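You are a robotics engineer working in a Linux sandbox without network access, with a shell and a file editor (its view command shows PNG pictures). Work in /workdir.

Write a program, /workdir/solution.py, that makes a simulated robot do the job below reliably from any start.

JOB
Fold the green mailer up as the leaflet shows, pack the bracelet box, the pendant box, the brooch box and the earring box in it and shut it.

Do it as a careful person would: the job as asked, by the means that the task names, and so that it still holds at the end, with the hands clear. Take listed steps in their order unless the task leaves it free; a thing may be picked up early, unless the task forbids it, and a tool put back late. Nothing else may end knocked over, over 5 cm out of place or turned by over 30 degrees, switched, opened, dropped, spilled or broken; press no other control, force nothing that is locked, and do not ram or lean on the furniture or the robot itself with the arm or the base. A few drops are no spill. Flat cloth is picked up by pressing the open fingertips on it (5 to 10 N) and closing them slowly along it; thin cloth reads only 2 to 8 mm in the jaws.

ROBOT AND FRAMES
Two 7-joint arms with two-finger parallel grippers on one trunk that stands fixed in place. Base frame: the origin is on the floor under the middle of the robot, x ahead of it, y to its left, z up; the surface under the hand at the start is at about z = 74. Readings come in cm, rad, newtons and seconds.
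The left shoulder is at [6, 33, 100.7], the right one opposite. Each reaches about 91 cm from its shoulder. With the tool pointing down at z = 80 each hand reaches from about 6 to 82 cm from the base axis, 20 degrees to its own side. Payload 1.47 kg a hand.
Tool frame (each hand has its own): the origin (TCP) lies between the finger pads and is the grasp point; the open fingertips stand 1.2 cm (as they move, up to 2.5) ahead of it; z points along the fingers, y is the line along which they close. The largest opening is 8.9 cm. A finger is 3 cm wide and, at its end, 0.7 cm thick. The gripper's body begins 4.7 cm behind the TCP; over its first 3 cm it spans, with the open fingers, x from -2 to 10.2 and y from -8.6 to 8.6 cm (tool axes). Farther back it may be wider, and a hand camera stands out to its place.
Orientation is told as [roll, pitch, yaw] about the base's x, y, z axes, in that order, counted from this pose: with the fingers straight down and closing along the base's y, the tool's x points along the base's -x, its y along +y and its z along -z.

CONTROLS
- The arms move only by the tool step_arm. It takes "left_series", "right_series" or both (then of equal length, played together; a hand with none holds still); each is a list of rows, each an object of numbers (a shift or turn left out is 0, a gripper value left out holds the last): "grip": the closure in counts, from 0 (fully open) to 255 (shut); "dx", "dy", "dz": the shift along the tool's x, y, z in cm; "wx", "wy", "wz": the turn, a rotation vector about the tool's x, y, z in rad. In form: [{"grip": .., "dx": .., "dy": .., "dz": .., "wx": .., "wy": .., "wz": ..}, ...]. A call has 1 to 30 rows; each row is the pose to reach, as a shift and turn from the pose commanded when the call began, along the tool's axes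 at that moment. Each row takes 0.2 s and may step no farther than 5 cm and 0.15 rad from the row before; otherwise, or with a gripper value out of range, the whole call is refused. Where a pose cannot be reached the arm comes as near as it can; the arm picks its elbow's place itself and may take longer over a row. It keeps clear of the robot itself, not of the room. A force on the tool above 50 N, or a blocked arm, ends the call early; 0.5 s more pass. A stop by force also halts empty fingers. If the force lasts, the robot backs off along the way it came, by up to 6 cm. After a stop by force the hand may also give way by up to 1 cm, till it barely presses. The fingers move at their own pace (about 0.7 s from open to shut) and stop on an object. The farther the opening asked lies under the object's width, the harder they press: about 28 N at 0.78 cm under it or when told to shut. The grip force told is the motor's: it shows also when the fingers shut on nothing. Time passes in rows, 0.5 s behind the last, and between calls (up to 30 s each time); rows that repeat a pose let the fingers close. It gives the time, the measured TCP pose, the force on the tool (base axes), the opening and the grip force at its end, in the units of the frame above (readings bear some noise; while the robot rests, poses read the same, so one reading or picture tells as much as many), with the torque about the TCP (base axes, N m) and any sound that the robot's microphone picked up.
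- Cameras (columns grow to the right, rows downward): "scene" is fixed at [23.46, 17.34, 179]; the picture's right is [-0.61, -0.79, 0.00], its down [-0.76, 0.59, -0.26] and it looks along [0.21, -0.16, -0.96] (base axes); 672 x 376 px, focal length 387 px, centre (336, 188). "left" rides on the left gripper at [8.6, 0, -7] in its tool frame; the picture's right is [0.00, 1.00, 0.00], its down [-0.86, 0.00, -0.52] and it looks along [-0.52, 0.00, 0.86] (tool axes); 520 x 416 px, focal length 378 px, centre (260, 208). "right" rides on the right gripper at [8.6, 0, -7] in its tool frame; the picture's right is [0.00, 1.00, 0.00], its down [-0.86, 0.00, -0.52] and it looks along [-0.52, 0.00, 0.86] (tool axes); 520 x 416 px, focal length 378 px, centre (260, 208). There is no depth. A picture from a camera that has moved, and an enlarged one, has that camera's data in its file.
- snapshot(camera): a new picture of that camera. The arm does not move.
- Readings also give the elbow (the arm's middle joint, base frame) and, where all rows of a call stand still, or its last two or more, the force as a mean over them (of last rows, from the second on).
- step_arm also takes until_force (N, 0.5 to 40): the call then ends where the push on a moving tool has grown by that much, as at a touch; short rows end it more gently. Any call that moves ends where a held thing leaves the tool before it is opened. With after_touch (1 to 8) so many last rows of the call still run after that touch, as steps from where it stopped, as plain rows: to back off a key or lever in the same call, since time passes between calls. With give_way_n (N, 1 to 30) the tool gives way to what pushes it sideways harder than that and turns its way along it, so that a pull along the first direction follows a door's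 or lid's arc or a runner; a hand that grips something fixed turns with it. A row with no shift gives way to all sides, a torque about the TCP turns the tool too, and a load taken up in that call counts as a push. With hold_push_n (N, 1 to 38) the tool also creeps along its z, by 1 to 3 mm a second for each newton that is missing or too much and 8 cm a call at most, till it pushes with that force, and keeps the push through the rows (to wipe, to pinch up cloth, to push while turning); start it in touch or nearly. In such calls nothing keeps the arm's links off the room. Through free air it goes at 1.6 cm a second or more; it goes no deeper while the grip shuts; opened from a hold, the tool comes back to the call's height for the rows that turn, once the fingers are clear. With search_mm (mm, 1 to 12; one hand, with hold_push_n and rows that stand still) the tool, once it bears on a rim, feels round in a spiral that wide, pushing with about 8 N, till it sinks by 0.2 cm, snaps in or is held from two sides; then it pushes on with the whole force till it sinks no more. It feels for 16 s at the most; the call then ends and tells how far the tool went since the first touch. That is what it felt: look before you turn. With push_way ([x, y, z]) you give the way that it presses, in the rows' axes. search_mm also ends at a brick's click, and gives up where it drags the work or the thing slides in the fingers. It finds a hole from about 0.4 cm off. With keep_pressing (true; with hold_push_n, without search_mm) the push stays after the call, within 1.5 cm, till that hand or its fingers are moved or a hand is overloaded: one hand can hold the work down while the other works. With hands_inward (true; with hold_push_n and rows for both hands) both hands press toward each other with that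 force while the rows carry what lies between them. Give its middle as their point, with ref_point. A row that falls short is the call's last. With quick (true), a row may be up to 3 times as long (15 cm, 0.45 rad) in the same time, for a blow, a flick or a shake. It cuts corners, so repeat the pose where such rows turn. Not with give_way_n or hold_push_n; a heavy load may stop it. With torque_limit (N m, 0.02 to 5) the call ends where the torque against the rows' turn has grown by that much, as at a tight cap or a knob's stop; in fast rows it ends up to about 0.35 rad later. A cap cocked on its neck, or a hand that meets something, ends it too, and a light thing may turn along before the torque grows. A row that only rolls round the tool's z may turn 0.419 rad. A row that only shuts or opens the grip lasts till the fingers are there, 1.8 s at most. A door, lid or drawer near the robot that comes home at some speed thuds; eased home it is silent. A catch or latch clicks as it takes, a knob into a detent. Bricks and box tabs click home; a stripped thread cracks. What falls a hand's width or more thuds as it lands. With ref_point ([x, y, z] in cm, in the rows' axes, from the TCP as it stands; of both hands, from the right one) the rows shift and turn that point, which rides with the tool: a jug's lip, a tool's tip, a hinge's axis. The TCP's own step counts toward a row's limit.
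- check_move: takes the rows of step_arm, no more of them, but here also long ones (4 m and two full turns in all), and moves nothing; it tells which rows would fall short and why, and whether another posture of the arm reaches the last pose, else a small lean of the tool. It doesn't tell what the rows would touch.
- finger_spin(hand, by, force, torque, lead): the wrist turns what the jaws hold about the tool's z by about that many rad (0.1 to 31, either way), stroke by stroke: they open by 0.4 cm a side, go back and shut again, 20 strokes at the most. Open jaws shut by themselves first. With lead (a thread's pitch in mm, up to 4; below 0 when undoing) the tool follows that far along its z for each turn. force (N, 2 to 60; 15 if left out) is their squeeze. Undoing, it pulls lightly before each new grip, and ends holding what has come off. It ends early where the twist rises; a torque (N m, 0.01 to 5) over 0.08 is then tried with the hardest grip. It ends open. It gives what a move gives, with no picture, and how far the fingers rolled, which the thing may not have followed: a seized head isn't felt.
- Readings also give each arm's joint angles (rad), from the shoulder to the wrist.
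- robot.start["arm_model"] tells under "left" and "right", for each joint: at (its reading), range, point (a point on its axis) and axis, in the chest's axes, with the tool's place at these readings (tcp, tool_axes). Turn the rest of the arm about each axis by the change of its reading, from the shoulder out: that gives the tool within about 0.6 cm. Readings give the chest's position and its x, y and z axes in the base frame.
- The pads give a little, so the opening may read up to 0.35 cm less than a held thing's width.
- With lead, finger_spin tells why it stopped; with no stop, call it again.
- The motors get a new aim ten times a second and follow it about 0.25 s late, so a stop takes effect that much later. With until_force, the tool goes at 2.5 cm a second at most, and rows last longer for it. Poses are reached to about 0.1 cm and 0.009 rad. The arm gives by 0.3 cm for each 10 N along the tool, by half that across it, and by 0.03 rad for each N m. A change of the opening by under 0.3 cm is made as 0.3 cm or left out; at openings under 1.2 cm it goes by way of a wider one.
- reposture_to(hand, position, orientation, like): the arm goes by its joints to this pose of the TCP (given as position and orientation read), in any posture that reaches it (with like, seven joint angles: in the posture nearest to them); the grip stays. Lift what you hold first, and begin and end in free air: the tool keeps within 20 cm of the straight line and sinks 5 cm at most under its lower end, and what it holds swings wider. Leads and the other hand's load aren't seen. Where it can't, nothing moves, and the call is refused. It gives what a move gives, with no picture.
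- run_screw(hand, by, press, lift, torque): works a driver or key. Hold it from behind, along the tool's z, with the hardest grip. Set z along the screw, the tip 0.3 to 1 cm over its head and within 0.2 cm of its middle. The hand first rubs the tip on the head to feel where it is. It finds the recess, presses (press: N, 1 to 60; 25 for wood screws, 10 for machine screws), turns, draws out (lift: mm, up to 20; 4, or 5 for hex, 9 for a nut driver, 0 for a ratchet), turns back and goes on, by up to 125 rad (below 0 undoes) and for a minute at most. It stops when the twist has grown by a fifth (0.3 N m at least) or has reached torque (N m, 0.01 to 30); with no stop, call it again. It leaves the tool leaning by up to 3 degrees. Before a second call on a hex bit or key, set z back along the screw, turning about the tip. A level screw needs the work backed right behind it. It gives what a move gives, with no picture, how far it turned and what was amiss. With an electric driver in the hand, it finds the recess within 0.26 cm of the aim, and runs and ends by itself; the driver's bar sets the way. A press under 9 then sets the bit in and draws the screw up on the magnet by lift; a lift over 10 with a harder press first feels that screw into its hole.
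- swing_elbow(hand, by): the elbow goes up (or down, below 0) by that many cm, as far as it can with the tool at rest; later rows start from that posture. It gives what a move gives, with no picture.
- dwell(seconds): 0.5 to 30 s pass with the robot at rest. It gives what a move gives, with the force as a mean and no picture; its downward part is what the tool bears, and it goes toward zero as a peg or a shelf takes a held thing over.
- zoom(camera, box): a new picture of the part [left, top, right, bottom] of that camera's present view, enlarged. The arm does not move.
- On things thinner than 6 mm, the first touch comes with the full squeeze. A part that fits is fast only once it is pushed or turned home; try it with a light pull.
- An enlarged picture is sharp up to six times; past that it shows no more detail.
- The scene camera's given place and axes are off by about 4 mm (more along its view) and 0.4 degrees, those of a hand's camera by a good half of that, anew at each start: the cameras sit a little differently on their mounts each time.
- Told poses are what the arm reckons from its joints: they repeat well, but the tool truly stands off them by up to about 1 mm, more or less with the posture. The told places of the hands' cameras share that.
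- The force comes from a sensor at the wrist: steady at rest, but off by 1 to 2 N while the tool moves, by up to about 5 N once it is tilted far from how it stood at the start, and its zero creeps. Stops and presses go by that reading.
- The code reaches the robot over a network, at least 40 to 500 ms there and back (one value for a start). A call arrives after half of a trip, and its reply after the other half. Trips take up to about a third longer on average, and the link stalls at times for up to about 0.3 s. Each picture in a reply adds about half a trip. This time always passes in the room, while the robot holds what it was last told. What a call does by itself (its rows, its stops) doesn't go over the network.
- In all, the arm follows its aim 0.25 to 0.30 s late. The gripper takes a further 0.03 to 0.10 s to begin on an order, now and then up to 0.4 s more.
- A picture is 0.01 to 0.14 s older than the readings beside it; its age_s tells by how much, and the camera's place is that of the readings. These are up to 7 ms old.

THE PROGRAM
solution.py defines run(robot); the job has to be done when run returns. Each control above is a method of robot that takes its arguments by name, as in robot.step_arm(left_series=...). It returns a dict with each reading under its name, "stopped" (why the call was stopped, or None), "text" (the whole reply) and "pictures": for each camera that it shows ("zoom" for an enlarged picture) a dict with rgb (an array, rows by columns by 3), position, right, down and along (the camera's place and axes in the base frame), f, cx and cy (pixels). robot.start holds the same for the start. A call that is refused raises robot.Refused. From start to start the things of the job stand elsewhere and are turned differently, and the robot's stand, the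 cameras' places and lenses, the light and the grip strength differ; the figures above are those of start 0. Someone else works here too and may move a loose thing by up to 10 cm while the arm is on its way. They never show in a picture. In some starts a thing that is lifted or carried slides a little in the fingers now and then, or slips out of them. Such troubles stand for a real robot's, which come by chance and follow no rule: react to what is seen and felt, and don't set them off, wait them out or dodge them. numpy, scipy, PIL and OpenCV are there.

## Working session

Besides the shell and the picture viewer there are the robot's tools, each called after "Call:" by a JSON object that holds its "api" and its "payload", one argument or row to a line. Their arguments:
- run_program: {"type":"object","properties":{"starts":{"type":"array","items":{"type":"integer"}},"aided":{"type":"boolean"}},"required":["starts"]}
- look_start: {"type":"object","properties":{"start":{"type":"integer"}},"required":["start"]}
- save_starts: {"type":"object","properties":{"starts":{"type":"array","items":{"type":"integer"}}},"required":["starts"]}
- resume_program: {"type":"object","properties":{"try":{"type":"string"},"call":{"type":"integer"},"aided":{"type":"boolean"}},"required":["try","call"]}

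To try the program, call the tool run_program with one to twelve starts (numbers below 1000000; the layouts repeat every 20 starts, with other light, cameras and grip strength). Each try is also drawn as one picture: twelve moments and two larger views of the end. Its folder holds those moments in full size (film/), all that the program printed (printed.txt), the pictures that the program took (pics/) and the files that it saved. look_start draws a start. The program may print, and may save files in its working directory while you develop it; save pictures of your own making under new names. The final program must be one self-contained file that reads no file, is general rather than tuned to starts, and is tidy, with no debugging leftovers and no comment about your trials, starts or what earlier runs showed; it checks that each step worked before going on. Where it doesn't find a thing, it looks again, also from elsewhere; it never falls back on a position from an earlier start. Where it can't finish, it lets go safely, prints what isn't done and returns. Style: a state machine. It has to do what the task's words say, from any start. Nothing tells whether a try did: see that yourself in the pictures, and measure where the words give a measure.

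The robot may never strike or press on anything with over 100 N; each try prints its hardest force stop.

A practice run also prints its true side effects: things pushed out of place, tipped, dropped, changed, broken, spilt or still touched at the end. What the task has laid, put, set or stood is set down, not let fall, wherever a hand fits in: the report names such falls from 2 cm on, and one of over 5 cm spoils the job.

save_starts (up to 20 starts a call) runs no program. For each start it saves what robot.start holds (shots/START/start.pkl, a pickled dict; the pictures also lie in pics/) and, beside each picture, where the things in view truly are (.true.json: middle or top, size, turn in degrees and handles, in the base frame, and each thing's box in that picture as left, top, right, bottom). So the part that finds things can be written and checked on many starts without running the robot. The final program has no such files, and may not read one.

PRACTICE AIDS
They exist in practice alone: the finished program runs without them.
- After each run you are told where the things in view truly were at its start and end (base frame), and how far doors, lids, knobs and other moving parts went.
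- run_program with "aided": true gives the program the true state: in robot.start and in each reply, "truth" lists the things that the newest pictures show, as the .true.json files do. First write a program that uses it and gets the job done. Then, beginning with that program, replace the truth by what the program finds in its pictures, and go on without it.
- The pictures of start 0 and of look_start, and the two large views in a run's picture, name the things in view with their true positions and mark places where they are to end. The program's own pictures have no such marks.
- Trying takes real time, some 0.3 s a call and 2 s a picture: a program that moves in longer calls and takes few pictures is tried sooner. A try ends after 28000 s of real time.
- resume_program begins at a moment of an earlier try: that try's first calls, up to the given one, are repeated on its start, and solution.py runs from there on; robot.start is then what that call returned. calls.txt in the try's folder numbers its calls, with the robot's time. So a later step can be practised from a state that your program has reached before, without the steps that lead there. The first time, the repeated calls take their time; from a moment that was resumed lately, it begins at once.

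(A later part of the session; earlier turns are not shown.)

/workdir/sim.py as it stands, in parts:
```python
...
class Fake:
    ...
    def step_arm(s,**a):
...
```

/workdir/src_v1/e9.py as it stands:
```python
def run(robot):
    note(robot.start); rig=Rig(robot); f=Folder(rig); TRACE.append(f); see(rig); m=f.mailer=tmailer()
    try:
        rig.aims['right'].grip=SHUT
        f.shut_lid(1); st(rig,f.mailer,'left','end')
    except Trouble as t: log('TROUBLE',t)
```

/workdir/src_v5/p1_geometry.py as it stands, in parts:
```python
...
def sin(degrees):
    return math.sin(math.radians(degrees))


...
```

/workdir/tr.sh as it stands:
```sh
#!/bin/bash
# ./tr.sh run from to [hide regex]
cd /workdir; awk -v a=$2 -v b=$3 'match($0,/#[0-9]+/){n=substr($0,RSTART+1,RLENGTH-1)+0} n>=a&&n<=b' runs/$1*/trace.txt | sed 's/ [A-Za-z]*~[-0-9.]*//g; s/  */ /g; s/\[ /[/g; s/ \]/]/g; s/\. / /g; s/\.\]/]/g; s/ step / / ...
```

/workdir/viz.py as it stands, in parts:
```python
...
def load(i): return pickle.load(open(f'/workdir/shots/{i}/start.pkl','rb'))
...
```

```bash
cd /workdir && python3 -c "
import json,glob
for f in sorted(glob.glob('shots/16/pics/*.true.json')+glob.glob('shots/16/*.true.json')):
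    print(f); d=json.load(open(f))
    for t in (d if isinstance(d,list) else d.get('things',d)):
        print('  ',t if isinstance(t,str) else {k:v for k,v in t.items()})
" | cut -c1-260 | head -50; cat runs/077_start16/log.txt | cut -c1-200 | head -70; cat src/dev.py | head -130
```

```text
shots/16/pics/000_left.true.json
   {'name': 'green mailer', 'centre': [40.7, -4.4, 74.1], 'size': [19.6, 11.3, 0.3], 'yaw': -111.0, 'tilt': 0, 'foot_top_z': [74.0, 74.3], 'box': [0, 0, 199, 154]}
   {'name': 'bracelet box', 'centre': [51.8, 26.6, 74.8], 'size': [11.0, 4.0, 1.7], 'yaw': 28.0, 'tilt': 0, 'foot_top_z': [74.0, 75.7], 'box': [393, 116, 475, 240]}
   {'name': 'green mailer inside', 'top': [41.1, -4.5, 74.3], 'size': [15.2, 8.6], 'yaw': -111.0}
   {'name': 'pendant box', 'centre': [58.2, -38.5, 74.8], 'size': [6.2, 4.4, 1.7], 'yaw': -83.0, 'tilt': 0, 'foot_top_z': [74.0, 75.7]}
   {'name': 'brooch box', 'centre': [50.8, -30.2, 74.8], 'size': [5.2, 4.2, 1.7], 'yaw': -102.0, 'tilt': 0, 'foot_top_z': [74.0, 75.7]}
   {'name': 'earring box', 'centre': [59.7, 8.3, 74.8], 'size': [4.4, 4.4, 1.7], 'yaw': 173.0, 'tilt': 0, 'foot_top_z': [74.0, 75.7], 'box': [205, 229, 254, 277]}
   {'name': 'green mailer left wall top', 'centre': [46.5, 10.6, 74.1], 'moves': 'turns', 'axis': [0.93, -0.36, 0.0], 'pivot': [46.3, 10.3, 74.1], 'now': 0.0, 'shut_open': [90.0, 0.0], 'box': [228, 52, 281, 175]}
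   {'name': 'green mailer left outer wall', 'centre': [45.3, 7.6, 74.1], 'moves': 'turns', 'axis': [0.93, -0.36, 0.0], 'pivot': [44.2, 4.8, 74.1], 'now': -0.0, 'shut_open': [90.0, 0.0], 'box': [161, 16, 277, 177]}
   {'name': 'green mailer left inner wall', 'centre': [47.6, 13.6, 74.1], 'handles': [[48.4, 15.6, 74.1]], 'moves': 'turns', 'axis': [0.93, -0.36, 0.0], 'pivot': [46.6, 10.9, 74.1], 'now': 0.0, 'shut_open': [90.0, 0.0], 'box': [234, 55, 347, 193]}
   {'name': 'green mailer left front ear', 'centre': [37.1, 9.8, 74.1], 'handles': [[38.2, 11.5, 74.1]], 'moves': 'turns', 'axis': [0.93, -0.36, 0.0], 'pivot': [36.0, 7.6, 74.1], 'now': -0.0, 'shut_open': [90.0, 0.0], 'box': [195, 0, 278, 36]}
   {'name': 'green mailer left back ear', 'centre': [52.9, 3.7, 74.1], 'handles': [[53.2, 5.7, 74.1]], 'moves': 'turns', 'axis': [0.93, -0.36, 0.0], 'pivot': [52.2, 1.3, 74.1], 'now': 0.0, 'shut_open': [90.0, 0.0], 'box': [143, 155, 213, 213]}
   {'name': 'green mailer front wall', 'centre': [32.7, -1.3, 74.1], 'moves': 'turns', 'axis': [0.36, 0.93, 0.0], 'pivot': [35.4, -2.4, 74.1], 'now': 0.0, 'shut_open': [90.0, 0.0], 'box': [161, 0, 197, 14]}
   {'name': 'green mailer back wall', 'centre': [48.7, -7.5, 74.1], 'moves': 'turns', 'axis': [-0.36, -0.93, 0.0], 'pivot': [46.0, -6.4, 74.1], 'now': -0.0, 'shut_open': [90.0, 0.0], 'box': [0, 98, 158, 207]}
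   {'name': 'green mailer left lid wing', 'centre': [60.6, -0.4, 74.1], 'handles': [[62.4, 1.1, 74.1]], 'moves': 'turns', 'axis': [0.93, -0.36, 0.0], 'pivot': [59.6, -2.3, 74.1], 'now': 0.0, 'shut_open': [90.0, 0.0], 'box': [115, 206, 173, 284]}
   {'name': 'green mailer right back ear', 'centre': [44.3, -18.6, 74.1], 'handles': [[43.2, -20.3, 74.1]], 'moves': 'turns', 'axis': [-0.93, 0.36, 0.0], 'pivot': [45.4, -16.4, 74.1], 'now': 0.0, 'shut_open': [90.0, 0.0]}
   {'name': 'green mailer right inner wall', 'centre': [33.8, -22.4, 74.1], 'handles': [[33.0, -24.4, 74.1]], 'moves': 'turns', 'axis': [-0.93, 0.36, 0.0], 'pivot': [34.8, -19.7, 74.1], 'now': 0.0, 'shut_open': [90.0, 0.0]}
shots/16/pics/000_right.true.json
   {'name': 'green mailer', 'centre': [40.7, -4.4, 74.1], 'size': [19.6, 11.3, 0.3], 'yaw': -111.0, 'tilt': 0, 'foot_top_z': [74.0, 74.3], 'box': [422, 0, 520, 113]}
   {'name': 'bracelet box', 'centre': [51.8, 26.6, 74.8], 'size': [11.0, 4.0, 1.7], 'yaw': 28.0, 'tilt': 0, 'foot_top_z': [74.0, 75.7]}
   {'name': 'green mailer inside', 'top': [41.1, -4.5, 74.3], 'size': [15.2, 8.6], 'yaw': -111.0}
   {'name': 'pendant box', 'centre': [58.2, -38.5, 74.8], 'size': [6.2, 4.4, 1.7], 'yaw': -83.0, 'tilt': 0, 'foot_top_z': [74.0, 75.7], 'box': [155, 195, 220, 240]}
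   {'name': 'brooch box', 'centre': [50.8, -30.2, 74.8], 'size': [5.2, 4.2, 1.7], 'yaw': -102.0, 'tilt': 0, 'foot_top_z': [74.0, 75.7], 'box': [235, 131, 294, 183]}
   {'name': 'earring box', 'centre': [59.7, 8.3, 74.8], 'size': [4.4, 4.4, 1.7], 'yaw': 173.0, 'tilt': 0, 'foot_top_z': [74.0, 75.7]}
   {'name': 'green mailer left wall top', 'centre': [46.5, 10.6, 74.1], 'moves': 'turns', 'axis': [0.93, -0.36, 0.0], 'pivot': [46.3, 10.3, 74.1], 'now': 0.0, 'shut_open': [90.0, 0.0]}
   {'name': 'green mailer left outer wall', 'centre': [45.3, 7.6, 74.1], 'moves': 'turns', 'axis': [0.93, -0.36, 0.0], 'pivot': [44.2, 4.8, 74.1], 'now': -0.0, 'shut_open': [90.0, 0.0]}
   {'name': 'green mailer left inner wall', 'centre': [47.6, 13.6, 74.1], 'handles': [[48.4, 15.6, 74.1]], 'moves': 'turns', 'axis': [0.93, -0.36, 0.0], 'pivot': [46.6, 10.9, 74.1], 'now': 0.0, 'shut_open': [90.0, 0.0]}
   {'name': 'green mailer left front ear', 'centre': [37.1, 9.8, 74.1], 'handles': [[38.2, 11.5, 74.1]], 'moves': 'turns', 'axis': [0.93, -0.36, 0.0], 'pivot': [36.0, 7.6, 74.1], 'now': -0.0, 'shut_open': [90.0, 0.0]}
   {'name': 'green mailer left back ear', 'centre': [52.9, 3.7, 74.1], 'handles': [[53.2, 5.7, 74.1]], 'moves': 'turns', 'axis': [0.93, -0.36, 0.0], 'pivot': [52.2, 1.3, 74.1], 'now': 0.0, 'shut_open': [90.0, 0.0]}
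   {'name': 'green mailer front wall', 'centre': [32.7, -1.3, 74.1], 'moves': 'turns', 'axis': [0.36, 0.93, 0.0], 'pivot': [35.4, -2.4, 74.1], 'now': 0.0, 'shut_open': [90.0, 0.0]}
   {'name': 'green mailer back wall', 'centre': [48.7, -7.5, 74.1], 'moves': 'turns', 'axis': [-0.36, -0.93, 0.0], 'pivot': [46.0, -6.4, 74.1], 'now': -0.0, 'shut_open': [90.0, 0.0], 'box': [391, 72, 520, 181]}
   {'name': 'green mailer left lid wing', 'centre': [60.6, -0.4, 74.1], 'handles': [[62.4, 1.1, 74.1]], 'moves': 'turns', 'axis': [0.93, -0.36, 0.0], 'pivot': [59.6, -2.3, 74.1], 'now': 0.0, 'shut_open': [90.0, 0.0], 'box': [478, 210, 520, 259]}
   {'name': 'green mailer right back ear', 'centre': [44.3, -18.6, 74.1], 'handles': [[43.2, -20.3, 74.1]], 'moves': 'turns', 'axis': [-0.93, 0.36, 0.0], 'pivot': [45.4, -16.4, 74.1], 'now': 0.0, 'shut_open': [90.0, 0.0], 'box': [354, 55, 425, 127]}
   {'name': 'green mailer right inner wall', 'centre': [33.8, -22.4, 74.1], 'handles': [[33.0, -24.4, 74.1]], 'moves': 'turns', 'axis': [-0.93, 0.36, 0.0], 'pivot': [34.8, -19.7, 74.1], 'now': 0.0, 'shut_open': [90.0, 0.0], 'box': [304, 0, 380, 39]}
shots/16/pics/000_scene.true.json
   {'name': 'green mailer', 'centre': [40.7, -4.4, 74.1], 'size': [19.6, 11.3, 0.3], 'yaw': -111.0, 'tilt': 0, 'foot_top_z': [74.0, 74.3], 'box': [283, 194, 374, 252]}
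   {'name': 'bracelet box', 'centre': [51.8, 26.6, 74.8], 'size': [11.0, 4.0, 1.7], 'yaw': 28.0, 'tilt': 0, 'foot_top_z': [74.0, 75.7], 'box': [182, 215, 209, 231]}
   {'name': 'green mailer inside', 'top': [41.1, -4.5, 74.3], 'size': [15.2, 8.6], 'yaw': -111.0}
   {'name': 'pendant box', 'centre': [58.2, -38.5, 74.8], 'size': [6.2, 4.4, 1.7], 'yaw': -83.0, 'tilt': 0, 'foot_top_z': [74.0, 75.7]}
   {'name': 'brooch box', 'centre': [50.8, -30.2, 74.8], 'size': [5.2, 4.2, 1.7], 'yaw': -102.0, 'tilt': 0, 'foot_top_z': [74.0, 75.7], 'box': [411, 147, 435, 166]}
   {'name': 'earring box', 'centre': [59.7, 8.3, 74.8], 'size': [4.4, 4.4, 1.7], 'yaw': 173.0, 'tilt': 0, 'foot_top_z': [74.0, 75.7], 'box': [252, 149, 268, 161]}
   {'name': 'green mailer left wall top', 'centre': [46.5, 10.6, 74.1], 'moves': 'turns', 'axis': [0.93, -0.36, 0.0], 'pivot': [46.3, 10.3, 74.1], 'now': 0.0, 'shut_open': [90.0, 0.0], 'box': [255, 192, 266, 237]}
   {'name': 'green mailer left outer wall', 'centre': [45.3, 7.6, 74.1], 'moves': 'turns', 'axis': [0.93, -0.36, 0.0], 'pivot': [44.2, 4.8, 74.1], 'now': -0.0, 'shut_open': [90.0, 0.0], 'box': [257, 191, 291, 242]}
   {'name': 'green mailer left inner wall', 'centre': [47.6, 13.6, 74.1], 'handles': [[48.4, 15.6, 74.1]], 'moves': 'turns', 'axis': [0.93, -0.36, 0.0], 'pivot': [46.6, 10.9, 74.1], 'now': 0.0, 'shut_open': [90.0, 0.0], 'box': [235, 191, 263, 237]}
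   {'name': 'green mailer left front ear', 'centre': [37.1, 9.8, 74.1], 'handles': [[38.2, 11.5, 74.1]], 'moves': 'turns', 'axis': [0.93, -0.36, 0.0], 'pivot': [36.0, 7.6, 74.1], 'now': -0.0, 'shut_open': [90.0, 0.0], 'box': [259, 240, 284, 266]}
   {'name': 'green mailer left back ear', 'centre': [52.9, 3.7, 74.1], 'handles': [[53.2, 5.7, 74.1]], 'moves': 'turns', 'axis': [0.93, -0.36, 0.0], 'pivot': [52.2, 1.3, 74.1], 'now': 0.0, 'shut_open': [90.0, 0.0], 'box': [271, 171, 296, 193]}
   {'name': 'green mailer front wall', 'centre': [32.7, -1.3, 74.1], 'moves': 'turns', 'axis': [0.36, 0.93, 0.0], 'pivot': [35.4, -2.4, 74.1], 'now': 0.0, 'shut_open': [90.0, 0.0], 'box': [280, 241, 368, 278]}
   {'name': 'green mailer back wall', 'centre': [48.7, -7.5, 74.1], 'moves': 'turns', 'axis': [-0.36, -0.93, 0.0], 'pivot': [46.0, -6.4, 74.1], 'now': -0.0, 'shut_open': [90.0, 0.0], 'box': [292, 171, 375, 203]}
   {'name': 'green mailer left lid wing', 'centre': [60.6, -0.4, 74.1], 'handles': [[62.4, 1.1, 74.1]], 'moves': 'turns', 'axis': [0.93, -0.36, 0.0], 'pivot': [59.6, -2.3, 74.1], 'now': 0.0, 'shut_open': [90.0, 0.0], 'box': [282, 133, 305, 170]}
   {'name': 'green mailer right back ear', 'centre': [44.3, -18.6, 74.1], 'handles': [[43.2, -20.3, 74.1]], 'moves': 'turns', 'axis': [-0.93, 0.36, 0.0], 'pivot': [45.4, -16.4, 74.1], 'now': 0.0, 'shut_open': [90.0, 0.0], 'box': [373, 181, 396, 205]}
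SURVEY #5 t15
   seen [ 40.7  -4.4 -21.3] L0.98 err [ 0.   0.  -0.3]
   stretch (np.float64(28.0), np.float64(74.0))
CLEAR #20 t49
   seen [ 40.7  -4.4 -21.2] L0.98 err [ 0.   0.  -0.2]
   put bra [52. 27.] [-3.58 40.34  0.8 ] -41
CLEAR #33 t83
   seen [ 40.7  -4.4 -21.2] L0.98 err [ 0.   0.  -0.2]
   put bro [ 51. -30.] [ 20.4  -26.64   0.8 ] 9
CLEAR #49 t105
   seen [ 40.7  -4.4 -21.2] L0.98 err [ 0.  -0.  -0.2]
   put ear [60.  8.] [11.45 29.02  0.8 ] 12
CLEAR #65 t132
   seen [ 40.7  -4.4 -21.2] L0.98 err [ 0.  -0.  -0.2]
BREAK_IN #68 t132
   seen [ 40.7  -4.4 -21.2] L0.98 err [ 0.  -0.  -0.2] fr -0(0) ba -0(-0) ba -0
BREAK_IN #99 t200
   seen [43.1  0.1  1.3] L0.98 err [-0.7 -0.1  0.3] fr 35 ba 30 ba 30
BREAK_IN #111 t215
   seen [43.1  0.1  1.3] L0.98 err [ 0.1 -0.1  0.3] fr 34(35) ba 30(29) ba -0
BACK_WALL #114 t215
   seen [43.1  0.1  1.3] L0.98 err [ 0.1 -0.1  0.3] ba 30(29) fr 34(35) Lfe -1(-0) Lbe 0(1) Rfe -0(-0) Rbe -1
BACK_WALL #139 t264
   seen [43.   0.2  1.6] L0.96 err [ 0.  -0.  -0.4] ba 88(87) fr 34(35) Lfe -1 Lbe -18(-17) Rfe 0(-0) Rbe -18(-17)
FRONT_WALL #142 t264
   seen [43.   0.2  1.6] L0.96 err [ 0.  -0.  -0.4] ba 88(87) fr 34(35) Lfe -1 Lbe -18(-17) Rfe 0(-0) Rbe -18(-17)
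FRONT_WALL #163 t309
   seen [43.5  0.1  0.7] L0.95 err [ 0.   0.  -0.3] ba 87(85) fr 83(84) Lfe -12(-12) Lbe -18(-17) Rfe -12(-12) Rbe -18
EARS #166 t309
   seen [43.5  0.1  0.7] L0.95 err [ 0.   0.  -0.3] ba 87(85) fr 83(84) Lfe -12(-12) Lbe -18(-17) Rfe -12(-12) Rbe -18
EARS #186 t364
   seen [43.6  0.2  0.7] L0.95 err [ 0.1 -0.  -0.3] ba 82(81) fr 79(79) Lfe 76(78) Lbe 71(73) Rfe -13(-12) Rbe -18
EARS #209 t419
   seen [43.6  0.1  0.7] L0.96 err [ 0.   0.  -0.3] ba 81(81) fr 80(80) Lfe 74(78) Lbe 72(73) Rfe 72(75) Rbe 71
LOOSEN #212 t419
   seen [43.7  0.1  0.7] L0.96 err [ 0.1  0.  -0.3] ba 81(81) fr 80(80) Ro -2(1) Rt 7(-0) Ri -5(0)
LOOSEN #232 t477
   seen [43.6  0.1  0.3] L0.95 err [0.1 0.  0.3] ba 81 fr 79(78) Ro 39(40) Rt 5(1) Ri 1(1)
LEFT_WALL #235 t477
   seen [43.6  0.1  0.3] L0.95 err [0.1 0.  0.3] ba 81 fr 79(78) Lo -0(1) Lt -1(0) Li 1(0) Ro 39(40)
   #255 heard: click, click
LEFT_WALL #266 t563
   seen [ 49.8 -17.4   0.9] L0.94 err [ 0.1  0.  -0.1] ba 89(88) fr 85(88) Lo 90 Lt 84 Li 84 Ro 29(31)
RIGHT_WALL #269 t563
   seen [ 49.8 -17.4   0.9] L0.94 err [ 0.1  0.  -0.1] ba 89(88) fr 86(88) Ro 27(31) Rt 14(1) Ri -5(1) Lo 89
   #287 heard: click, click
RIGHT_WALL #298 t645
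   seen [43.9 -0.   0. ] L0.91 err [ 0. -0.  0.] ba 90 fr 90(89) Ro 89(90) Rt 90(90) Ri 90 Lo 89(90)
PACK #301 t645
   seen [43.9 -0.1  0. ] L0.92 err [ 0.  -0.1  0. ] li 0(0)
   #308 heard: crack
   put pen [ 58. -39.] [ 3.16 -0.14  1.1 ] -0
PACK #320 t686
   seen [43.9  0.  -0.1] L0.92 err [ 0.   0.  -0.1] li 0(0)
   in True
PACK #323 t686
   seen [44.   0.  -0.1] L0.92 err [ 0.1  0.  -0.1] li 0(0)
   put ear [62. 19.] [-1.96  3.37  1.1 ] 0
PACK #341 t725
   seen [44.   0.   0.2] L0.92 err [0.1 0.  0.2] li 0(0)
   in True
PACK #344 t725
   seen [44.   0.   0.1] L0.92 err [0.1 0.  0.1] li 0(0)
   put bro [ 50. -37.] [-1.71 -3.14  1.1 ] -0
PACK #361 t762
   seen [44.   0.  -0.1] L0.92 err [ 0.   0.  -0.1] li 0(0)
   in True
PACK #364 t762
   seen [44.  0.  0.] L0.92 err [0. 0. 0.] li 0(0)
   put bra [52. 35.] [-0.93  0.07  2.8 ] -0


np.set_printoptions(precision=2, suppress=True, linewidth=200)
import pickle, time, traceback, base64, zlib
LOG=open('log.txt','w'); TX=open('texts.txt','w'); TR=open('trace.txt','w')
def log(*a): print(*a,file=LOG,flush=True); print(*a,file=TR,flush=True)
def trace(*a): print(*a,file=TR,flush=True)
TRUTH={}; FRESH=set(); JOB=[]; NCALL=[0]; RESUME=None; STOP_AT=None; PICS=[]
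def note(r):
    new={t['name']:t for t in r.get('truth',[]) or []}
    TRUTH.update(new)
    if 'green mailer' not in new: return
    FRESH.clear(); FRESH.update(new)
    ax=rot_z(new['green mailer']['yaw']+90); c=np.array(new['green mailer']['centre'])
    flat=c[2]<74.35
    def put(k,v):
        if tname(k) not in new and flat: TRUTH[tname(k)]={'now':v}; FRESH.add(tname(k))
    def up(k,end):
        a=np.array(new[tname(k)]['axis'])@ax*k[1]*end; return math.degrees(math.atan2(a[2],end*a[0]))
    for s in (1,-1):
        for w,end in (('front',-1),('back',1)):
            if tname((w+' ear',s)) in new: put(w,up((w+' ear',s),end))
        if tname(('top',s)) in new:
            p=(np.array(new[tname(('top',s))]['pivot'])-c)@ax; put(('outer',s),math.degrees(math.atan2(p[2],s*p[1]-9.83)))
    for s in (1,-1):
        if tname(('wing',s)) in new and tname('back') in TRUTH: put('lid',wrap(up(('wing',s),1)-TRUTH[tname('back')]['now']))
NAMES={'base':'base','front':'front wall','back':'back wall','lid':'lid','tuck':'tuck flap','front ear':'front ear','back ear':'back ear','outer':'outer wall','top':'wall top','inner':'inner wall','wing':'lid wing'}
def tname(k): return 'green mailer '+(NAMES[k] if isinstance(k,str) else HAND[k[1]]+' '+NAMES[k[0]])
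def tfolds(): return {k:TRUTH[tname(k)]['now'] for k in PANELS if k!='base' and tname(k) in TRUTH}
def short(k): return k[:2] if isinstance(k,str) else HAND[k[1]][0].upper()+''.join(w[0] for w in k[0].split())
def ang(least=1.5): return ' '.join('%s%s%.1f'%(short(k),'=' if tname(k) in FRESH else '~',v) for k,v in tfolds().items() if abs(v)>least)
def tmailer():
    t=TRUTH['green mailer']; return Mailer(t['centre'][0],t['centre'][1],wrap(t['yaw']+90)).folded(tfolds())

class Proxy:
    def __init__(s,r):
        s.r=r; s.Refused=r.Refused; s.start=r.start
        if not r.start.get('arm_model'): s.start=dict(r.start); s.start['arm_model']=RESUME['arms']
    def __getattr__(s,name):
        def f(**a):
            NCALL[0]+=1; old={n:t['centre'] for n,t in TRUTH.items() if n in (*BOX_SIZES,'green mailer')}
            r=getattr(s.r,name)(**a); note(r); print('#',NCALL[0],name,r['text'],file=TX,flush=True)
            if name=='snapshot':
                PICS.append(dict(n=NCALL[0],cam=a['camera'],pic={k:np.array(v) for k,v in dict(r['pictures'][a['camera']]).items()},reply={k:v for k,v in JOB[0].rig.reply.items() if k.startswith(('left_','right_'))})); del PICS[:-9]
                return r
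            j=JOB[0]; j.rig.reply=r; m=j.folder.mailer or Mailer(0,0,0)
            for h in HANDS:
                if h+'_series' in a or a.get('hand')==h:
                    p=j.rig.pose(h); t=TRUTH.get('green mailer')
                    trace('   #%d'%NCALL[0],name[:4],h[0],len(a.get(h+'_series',[])),m.local(p.point(pad_edge(p.grip,0))),'F',np.round(j.rig.force(h)@m.axes,1),'w%.2f'%j.rig.width(h),
                          *['%s=%g'%(k[:5],v) for k,v in a.items() if k in('hold_push_n','until_force')],*(['|',m.local(t['centre']),'%.0f'%wrap(t['yaw']+90-m.yaw),ang()] if t else []))
            for l in r['text'].split('\n'):
                if 'out of reach' in l: log('   SHORT #%d'%NCALL[0],l[40:160])
                if 'leant' in l: log('   LEANT #%d'%NCALL[0],l[-70:])
                if l.startswith('heard'): log('   #%d'%NCALL[0],l)
            if r.get('stopped') and not ('until_force' in a and 'limit' not in r['stopped']): (trace if 'left the tool' in r['stopped'] and not j.packer.holder else log)('   STOP #%d'%NCALL[0],r['stopped'][:90])
            for n,c in old.items():
                d=np.linalg.norm(np.array(TRUTH[n]['centre'])-c)
                if d>1.5: trace('   MOVED #%d'%NCALL[0],n,c,TRUTH[n]['centre'])
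            return r
        return f
def thing_state(t): return t and (t.name,*t.origin,t.yaw,dict(t.folds))
def thing_from(s): return s and (Mailer(s[1],s[2],s[4]).folded(s[5]) if s[0]=='mailer' else Box(s[0],s[1:4],s[4]))
def job_state(j,name):
    return dict(state=name,n=NCALL[0],arms=j.robot.start['arm_model'],mailer=thing_state(j.folder.mailer),boxes={n:thing_state(b) for n,b in j.packer.boxes.items()},
        cams={n:(c.error,c.wood) for n,c in j.sight.cameras.items()},free=np.packbits(j.sight.table.free),bare=np.packbits(j.sight.table.bare),turns={k:v for k,v in j.turns.items() if not isinstance(k,State)},done=set(j.done),overfold=dict(j.overfold),places=[thing_state(j.flat_place),thing_state(j.bench)])
def restore(j,s):
    NCALL[0]=s['n']; j.folder.mailer=thing_from(s['mailer']); j.packer.boxes={n:thing_from(b) for n,b in s['boxes'].items()}
    for n,c in j.sight.cameras.items(): c.error,c.wood=s['cams'][n]
    j.sight.table.free=np.unpackbits(s['free'])[:170*250].reshape(170,250)>0; j.sight.table.bare=np.unpackbits(s.get('bare',s['free']))[:170*250].reshape(170,250)>0; j.turns.update(s.get('turns',{})); j.done=s['done']; j.overfold=s['overfold']; j.flat_place,j.bench=map(thing_from,s['places']); j.rig.room_width['left']=max(48.5,j.sight.table.left_edge())
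STATES={}
class Halt(Exception): pass
def wrap_state(name):
    f=getattr(Job,name)
    def g(j):
        STATES[NCALL[0]]=job_state(j,name); pickle.dump(STATES,open('states.pkl','wb'))
        if STOP_AT==name: raise Halt()
        log('%s #%d t%.0f'%(name.upper(),NCALL[0],j.rig.reply['time_s']))
        try: return f(j)
        except Exception as e:
            log('  !!',repr(e)[:150],'#%d'%NCALL[0]); pickle.dump(PICS,open('pics_%d.pkl'%NCALL[0],'wb'))
            if not isinstance(e,Trouble): log(traceback.format_exc()[-700:])
            raise
    setattr(Job,name,g)
for _s in list(State)[:-1]: wrap_state(_s.name.lower())
def after(cls,name,show):
    f=getattr(cls,name)
    def g(*a,**k):
        r=f(*a,**k); show(r,*a); return r
    setattr(cls,name,g)
def show_mailer(m,sight,guess=None,groups=(),above=0):
    t=TRUTH.get('green mailer'); T=tfolds()
    log('   seen',np.round(vec(*m.origin[:2],m.yaw),1),'L%.2f'%likeness(m,list(sight.latest.values())),*(['err',np.round(vec(*(m.origin[:2]-t['centre'][:2]),wrap(m.yaw-t['yaw']-90)),1)] if t else []),
        *['%s %.0f%s'%(short(k),m.folds[k],'(%.0f)'%T[k] if tname(k) in FRESH else '') for k in dict.fromkeys(itertools.chain(*groups))])
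    trace('   truth',ang())
    if KEEP: pickle.dump(PICS[-4 if above else -3:],open('look_%d.pkl'%NCALL[0],'wb'))
KEEP=False
after(Sight,'find_mailer',show_mailer); after(Sight,'survey',lambda r,s,n: (show_mailer(r[0],s),log('   stretch',s.table.free_stretch(14))))
def show_box(b,s,name,views):
    t=TRUTH.get(name); trace('   box',name,len(views),b and np.round(vec(*b.origin[:2],b.yaw),1),*(['err',np.round(vec(*(b.origin[:2]-t['centre'][:2]),wrap(b.yaw-t['yaw'],90)),1)] if t and b else []))
after(Sight,'box_in',show_box)
after(Packer,'slide_in_hand',lambda r,*a: trace('   slide',r)); after(Sight,'in_tray',lambda r,s,n,m: log('   in',r))
def show_put(r,p,box,*a):
    t=TRUTH.get(box.name); m=JOB[0].folder.mailer
    log('   put',box.name[:3],np.round(box.origin[:2]),*([m.local(t['centre']),'%.0f'%wrap(t['yaw']-m.yaw,90)] if t else []))
after(Packer,"pack_box",show_put); after(Packer,'shift_box',show_put)
_choose=Rig.choose
def choose(rig,options,paths_of,*a):
    marks=[]; plan=rig.plan
    def p(paths): r=plan(paths); marks.append(round(r[0],1)); return r
    rig.plan=p
    try: r=_choose(rig,options,paths_of,*a); return r
    finally:
        del rig.plan
        if marks: (log if max(marks)<0.1 else trace)('   marks',*marks)
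Rig.choose=choose
def run(robot):
    note(robot.start); t0=time.time(); j=Job(Proxy(robot)); JOB.append(j)
    try:
        if RESUME: restore(j,RESUME); j.run(State[RESUME['state'].upper().replace('TUCK','LID_FLAPS')])
        else: j.run()
    except Halt: pass
    log('END #%d t%.0f real %.0f cpu %.0f'%(NCALL[0],j.rig.reply['time_s'],time.time()-t0,time.process_time()),ang())
```

View /workdir/runs/077_start16/film.png

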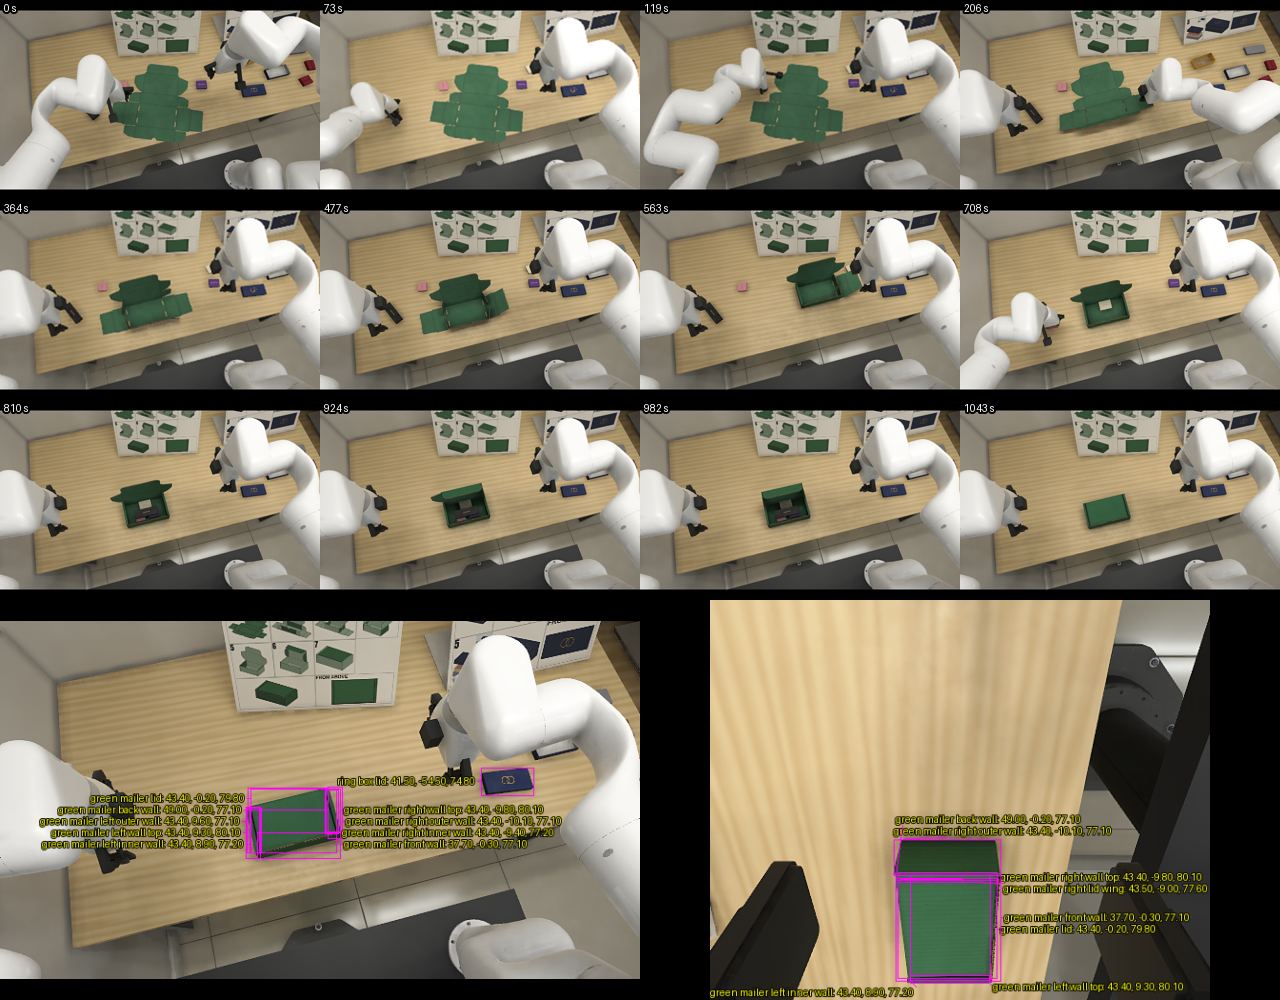

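```bash
cd /workdir && ./tr.sh 077_start16 301 320 'fr|ba|li|tu|L[a-z]*|R[a-z]*' | cut -c1-200; grep -A22 '^# 30[78] ' runs/077_start16/texts.txt | cut -c1-220 | grep -v '^left_'; grep -l crack runs/*/texts.txt
```

```text
PACK #301 t645
 seen [43.9 -0.1 0] L0.92 err [0 -0.1 0] li 0(0)
 truth
 marks 0.2
 #302 repo r 0 [10.91 -38.92 25.83] F [0.1 0.1 0.6] w8.89 | [-0.04 0.06 0.1] -0
 #303 r 6 [10.87 -38.98 14.14] F [0.1 0.4 0.4] w8.89 | [-0.04 0.06 0.1] -0
 #304 r 2 [10.89 -38.99 9.14] F [0.2 0.3 0.5] w8.89 | [-0.04 0.06 0.1] -0
 box pendant box 1 [58.3 -38.4 97] err [0.1 0.1 -0]
 #306 r 4 [13.17 -38.64 3.83] F [-0.3 0.3 0.6] w8.55 | [-0.04 0.06 0.1] -0
 #307 r 5 [14.09 -38.55 1.54] F [-0.3 0.1 0.6] w8.55 until=7 | [-0.04 0.06 0.1] -0
 #308 r 1 [14.38 -38.51 0.88] F [0.2 -0.3 3.1] w5.66 | [-0.04 0.06 0.1] -0
 #308 heard: crack
 #309 r 13 [-1.16 -24.09 9.29] F [0.1 -0 0.3] w5.62 | [-0.04 0.06 0.1] -0
 MOVED #309 pendant box [58.2, -38.7, 74.9] [42.7, -24.2, 83.2]
 inhand -0.8545820145613727 0.9649228000102444
 slide [0.85 0 0]
 #313 r 10 [1.11 -0.14 9.12] F [0.1 0.4 0.4] w5.62 | [-0.04 0.06 0.1] -0
 MOVED #313 pendant box [42.6, -24.2, 83.2] [45.0, -0.2, 83.1]
 #314 r 18 [1.05 -0.08 1.16] F [-0.2 0.1 1.3] w5.62 until=6 | [-0.04 0.06 0.1] -0
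 MOVED #314 pendant box [45.0, -0.2, 83.1] [45.0, -0.2, 75.2]
 #315 r 7 [3.14 -0.17 1.56] F [0.1 0.1 0.5] w5.62 | [-0.04 0.06 0.1] -0
 MOVED #315 pendant box [45.0, -0.2, 75.2] [47.1, -0.3, 75.6]
 #316 r 2 [3.21 -0.15 1.14] F [0 0 0.9] w5.62 until=6 | [-0.04 0.06 0.1] -0
 #317 r 1 [3.17 -0.15 1.24] F [0 0.2 0.7] w6.16 | [-0.04 0.06 0.1] -0
 #318 r 5 [3.14 -0.16 8.24] F [0 0.3 0.8] w6.16 | [-0.04 0.06 0.1] -0
 #319 r 6 [2.79 -0.17 25.85] F [0 0.1 0.9] w8.85 | [-0.04 0.06 0.1] -0
 #320 repo r 0 [-1.97 -28.98 27.71] F [-0.1 0.1 0.6] w8.85 | [-0.04 0.06 0.1] -0
 put pen [58 -39] [3.16 -0.14 1.1] -0
PACK #320 t686
 seen [43.9 0 -0.1] L0.92 err [0 0 -0.1] li 0(0)
 truth
 in True
# 307 step_arm time_s: 660.2
right_position: [57.54, -38.66, 76.79]
right_orientation: [-0.002, -0.382, 0.119]
right_ft_force: [-0.3, 0.1, 0.6]
right_torque: [-0.02, -0.01, -0.03]
right_gripper_width: 8.55
right_grip_force: 0.0
right_joint angles: [1.63, -1.532, -1.672, 2.241, -1.841, 1.161, -2.471]
right_elbow: [12.91, -61.92, 101.3]
right joints allow a turn about the tool's z of: [5.585, -0.524]
chest position: [0.01, -0.0, 100.7]
chest axes: [[1.0, 0.0, 0.0], [0.0, 1.0, 0.0], [0.0, 0.0, 1.0]]
# 308 step_arm time_s: 661.8
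right_position: [57.53, -38.66, 76.88]
right_orientation: [-0.002, -0.382, 0.119]
right_ft_force: [0.2, -0.3, 3.1]
right_mean force: [-0.38, -0.05, 1.98]
right_torque: [0.03, 0.02, -0.05]
right_gripper_width: 5.66
right_grip_force: 24.8
right_joint angles: [1.628, -1.532, -1.67, 2.243, -1.84, 1.162, -2.471]
right_elbow: [12.91, -61.92, 101.3]
right joints allow a turn about the tool's z of: [5.585, -0.524]
chest position: [0.01, -0.0, 100.7]
chest axes: [[1.0, 0.0, 0.0001], [0.0, 1.0, 0.0], [-0.0001, 0.0, 1.0]]
heard: crack
runs/077_start16/texts.txt
```

```bash
cd /workdir && cat > t29.py <<'E'
import re,glob,sys
for d in sorted(glob.glob('runs/07[3-9]*')+glob.glob('runs/0[89]*')):
    try: t=open(d+'/texts.txt').read()
    except: continue
    calls=re.split(r'^# ',t,flags=re.M)[1:]
    out=[];last={'left':0,'right':0}
    for c in calls:
        for h in last:
            w=re.search(h+r'_gripper_width: ([\d.]+)',c); f=re.search(h+r'_grip_force: ([\d.]+)',c)
            if w and f:
                w,f=float(w[1]),float(f[1])
                if w>3.2 and f>8 and last[h]<5: out.append('%s%.2f/%.0f%s'%(h[0],w,f,'!' if 'crack' in c else ''))
                last[h]=f
    print(d[5:],*out)
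E
python3 t29.py; grep -i -B1 -A3 'sample' -r shots/16/pics/*.true.json | head -20; grep -ho '"name": "[^"]*"' shots/*/pics/*.true.json | sort | uniq -c | sort -rn | grep -v mailer
```

```text
073_start0
074_start0 r8.97/22
075_start0 r4.11/24 l4.24/27 r8.79/20 l8.92/21 r5.80/25 l4.21/27 r5.07/28 l3.87/27
075_start1 r4.28/28 r4.12/28 r8.71/21 r8.71/23 l4.24/8 r6.08/28 l4.32/28 r5.08/28 l3.92/28
075_start2 l3.93/20 l4.33/20 r9.03/20 r9.03/20
075_start3 l3.84/27 l4.28/28 r8.67/21 r8.67/18
075_start4 l3.94/28 r4.33/28 l4.33/28 r8.89/21 r8.97/20 r4.29/27 r4.29/28 r4.29/28 r6.08/27
075_start5 l3.89/28 r4.27/28 r8.69/22 r8.81/21 r6.05/28 l4.27/28 l4.27/28 l4.27/27 l4.27/28
075_start7 l3.88/27 r4.22/26 l4.29/27 r8.93/22 r8.93/23 l4.56/9 l4.60/10 l5.43/26
075_start8 r4.28/28 r4.10/27 r8.96/21 r8.96/22 r4.28/28 r4.28/28
076_start14 l3.84/27 r4.16/25 l4.28/28 r8.48/8 r8.68/21 l8.68/23 r5.92/25 l4.28/28 r5.08/28 l3.84/27
076_start17 r4.12/28 r8.91/22 r8.91/22 r4.32/28 r6.07/27 l4.29/28 r5.12/27 l3.93/28
076_start2 l4.28/21 l9.07/19 r9.07/20 r6.09/20 l4.28/21 r5.08/20 l3.93/21
076_start3 l3.89/27 r4.03/26 l4.28/28 r8.71/22 r8.67/19 r6.01/27 l4.28/27 r5.00/26 l3.84/27
076_start4 l3.94/28 l3.94/27 r4.29/28 l4.29/28 r8.89/22 r8.97/21 r4.29/27 r6.04/27 l4.29/27 r5.07/28 l3.94/27
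076_start5 l3.91/27 r4.27/28 r8.83/22 r8.69/22 r6.05/27 l4.27/28 r5.09/28 l3.91/28
076_start7 l3.88/28 r4.22/26 l4.29/28 r8.93/22 r8.93/22 r4.10/26
076_start8 r4.28/28 r4.10/28 r8.96/22 r8.93/22 r6.08/27 r6.08/28 l4.28/27 r4.10/27 r5.08/27 l3.92/27
077_start10 l3.92/25 r4.12/25 r8.92/24 r8.96/24 r6.04/25 l4.28/24 r5.08/24 l3.88/25
077_start11 r4.07/24 r3.87/24 r8.95/21 r8.91/25 r4.00/26 r5.81/25 l4.07/24 r3.81/26 r4.84/24 l3.76/25
077_start12 l3.92/28 l4.32/28 r8.86/21 r8.89/21 r4.28/28 r6.05/28 l4.32/28 r4.10/29 r5.08/27 l3.92/28
077_start15 r4.08/24 l4.28/28
077_start16 l3.76/25 r4.03/27 l4.29/28 r8.85/21 r8.82/21 r5.66/25! l4.29/28 r5.02/26 l3.72/27
077_start18 l3.91/26 r8.76/23 r8.76/22 r4.28/26 r6.04/27 l4.28/27 r5.07/26 l3.91/26
077_start19 l3.82/26 r4.25/27 r4.13/28 l4.25/26 r8.70/18 r8.70/21 r5.97/26 l4.21/27 r5.07/28 l3.74/28
077_start7 l3.88/27 r4.14/26 l4.29/28 r8.97/24 r8.89/21 r4.10/27 r5.97/25 l4.33/28 r4.98/26 l3.88/27
     60 "name": "pendant box"
     60 "name": "earring box"
     60 "name": "brooch box"
     60 "name": "bracelet box"
      6 "name": "gold box neck"
      3 "name": "ring box lid"
```

```bash
cd /workdir && sed -n '306,309p;317p' runs/077_start16/calls.txt | cut -c1-300; grep -h inhand runs/07[67]*/trace.txt | awk '{printf "%.2f ", $2}'
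```

```text
306 658.6 s step_arm
307 660.2 s step_arm
308 661.8 s step_arm
309 665.1 s step_arm
317 677.6 s step_arm
0.78 0.31 -0.24 0.37 -0.97 0.05 0.21 0.11 -0.26 0.03 0.07 0.20 -0.47 0.23 0.02 -0.31 -0.09 0.14 0.02 0.10 -0.72 0.08 -0.13 0.08 0.65 0.19 0.42 -0.40 -0.10 0.03 0.11 0.43 -0.31 0.07 0.11 0.12 0.19 0.09 0.23 0.19 -0.85 0.18 0.09 0.13 0.21 0.30 0.31 0.34 0.18 0.15 0.32 -0.03 -0.72 0.01 0.10 0.15 
```

```bash
cd /workdir && ls runs/077_start16/pics | wc -l; ls runs/077_start16/pics | sed -n '1,6p'; ls runs/077_start16/pics | grep -E 'png' | tr '\n' ' ' | cut -c1-2500; cat mk.sh; cat src/e9.py
```

```text
244
000_left.json
000_left.png
000_right.json
000_right.png
000_scene.json
000_scene.png
000_left.png 000_right.png 000_scene.png 009_left.png 013_right.png 018_left.png 023_right.png 026_left.png 027_right.png 028_scene.png 033_left.png 046_left.png 047_right.png 048_scene.png 053_right.png 065_left.png 066_right.png 067_scene.png 072_left.png 084_left.png 086_right.png 087_scene.png 091_left.png 092_scene.png 125_left.png 126_right.png 127_scene.png 130_left.png 131_scene.png 137_left.png 138_right.png 139_scene.png 142_left.png 143_scene.png 167_left.png 168_right.png 169_scene.png 172_left.png 173_scene.png 193_left.png 194_right.png 195_scene.png 198_left.png 199_scene.png 218_left.png 219_right.png 220_scene.png 223_right.png 224_scene.png 242_left.png 243_right.png 245_scene.png 248_right.png 249_scene.png 267_left.png 268_right.png 269_scene.png 272_left.png 273_scene.png 303_left.png 304_right.png 305_scene.png 308_right.png 309_scene.png 336_left.png 337_right.png 338_scene.png 342_right.png 347_right.png 348_left.png 349_scene.png 358_left.png 359_right.png 360_scene.png 364_left.png 370_left.png 371_right.png 372_scene.png 379_left.png 380_right.png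 381_scene.png 385_right.png 390_right.png 391_left.png 392_scene.png 399_left.png 400_right.png 401_scene.png 405_left.png 410_left.png 411_right.png 412_scene.png 419_left.png 420_right.png 421_scene.png 423_right.png 425_left.png 426_right.png 427_scene.png 430_right.png 431_scene.png 450_right.png 453_left.png 454_right.png 455_scene.png 458_right.png 459_scene.png 475_right.png 477_left.png 478_right.png 479_scene.png 482_left.png 483_scene.png 499_right.png 501_left.png 502_right.png 503_scene.png 506_left.png 507_scene.png 535_left.png 536_right.png 537_scene.png 
#!/bin/bash
# ./mk.sh [final] | ./mk.sh [stop=STATE] [resume=RUN:CALL] [keep]
cd /workdir; cat src/p[1-7]_*.py > solution.py
if [ "$1" != final ]; then cat src/dev.py >> solution.py
python3 - "$@" <<'P' >> solution.py
import sys,pickle,glob,base64,zlib
for a in sys.argv[1:]:
    k,_,v=a.partition('=')
    if k=='stop': print('STOP_AT=%r'%v)
    if k=='keep': print('KEEP=True')
    if k=='add': print(open(v).read())
    if k=='resume':
        r,n=v.split(':'); s=pickle.load(open(glob.glob('runs/%s*/states.pkl'%r)[0],'rb'))[int(n)]
        print('RESUME=pickle.loads(zlib.decompress(base64.b64decode(%r)))'%base64.b64encode(zlib.compress(pickle.dumps(s))).decode())
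P
fi
python3 -c "import ast;ast.parse(open('solution.py').read())"; python3 -m pyflakes solution.py 2>/dev/null | head
import pickle
def run(robot):
    note(robot.start); rig=Rig(robot); D=[]
    def shot(cam,tag,box=None):
        r=robot.zoom(camera=cam,box=box) if box else robot.snapshot(camera=cam); note(r)
        p=r['pictures']['zoom' if box else cam]
        D.append(dict(tag=tag,cam=cam,pic={k:(np.array(v) if k!='age_s' else v) for k,v in dict(p).items()},reply={k:v for k,v in rig.reply.items() if k.startswith(('left_','right_'))}))
        log(tag,cam,p['rgb'].shape,list(r.keys())[:6],list(r['pictures']),'t',r.get('time_s'))
    for h in HANDS: rig.retire(h)
    for c in ('scene','left','right'): shot(c,'rest')
    shot('scene','zoom',[224,94,448,282])
    for h in HANDS:
        s=SIDE[h]
        for p,r in (((50,24*s,108),180),((44,24*s,108),0)):
            pose=Pose(p,rot_z(r)@TOOL_DOWN,0); rig.reposture(h,max(rig.courses(h,[pose]),key=lambda c:c.mark).start); shot(h,'survey')
        rig.retire(h)
    for n in ('bracelet box','earring box','pendant box','brooch box'):
        t=TRUTH[n]; h='left' if t['centre'][1]>0 else 'right'
        def pose(a): return Pose((*t['centre'][:2],TABLE+10),rot_z(t['yaw']+a)@TOOL_DOWN,OPEN)
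        try: a=rig.choose([0,180,90,270],lambda a:{h:[pose(a)]})
        except Trouble: continue
        rig.come(h,pose(a),0); shot(h,n); rig.retire(h)
    pickle.dump(dict(shots=D,truth=TRUTH),open('data.pkl','wb'))
```

```bash
cd /workdir && cat > solution.py <<'E'
import math
def opening(g): return 2*(0.9+5.5*math.sin(math.radians(40.15)-0.85*g/255))
def grip_for(w): return (math.radians(40.15)-math.asin((w/2-0.9)/5.5))/0.85*255
def run(robot):
    for w in (7.2,6.6,6.2,5.8,5.4,5,4.6,4.2,3.8,3.4,4.3,5.2,6.1,7):
        r=robot.step_arm(left_series=[dict(grip=grip_for(w))]); print('L',w,r['left_gripper_width'],r['left_grip_force'],r['time_s'])
    for w in (7.0,6.5,6.2,5.9,5.6,5.3):
        r=robot.step_arm(right_series=[dict(grip=grip_for(w))]); print('R',w,r['right_gripper_width'],r['right_grip_force'],r['right_ft_force'],'crack' in r['text'],[ (t['centre'],t['yaw'],t['tilt']) for t in r.get('truth',[]) if t['name']=='pendant box'])
E
```

```text
(no output)
```

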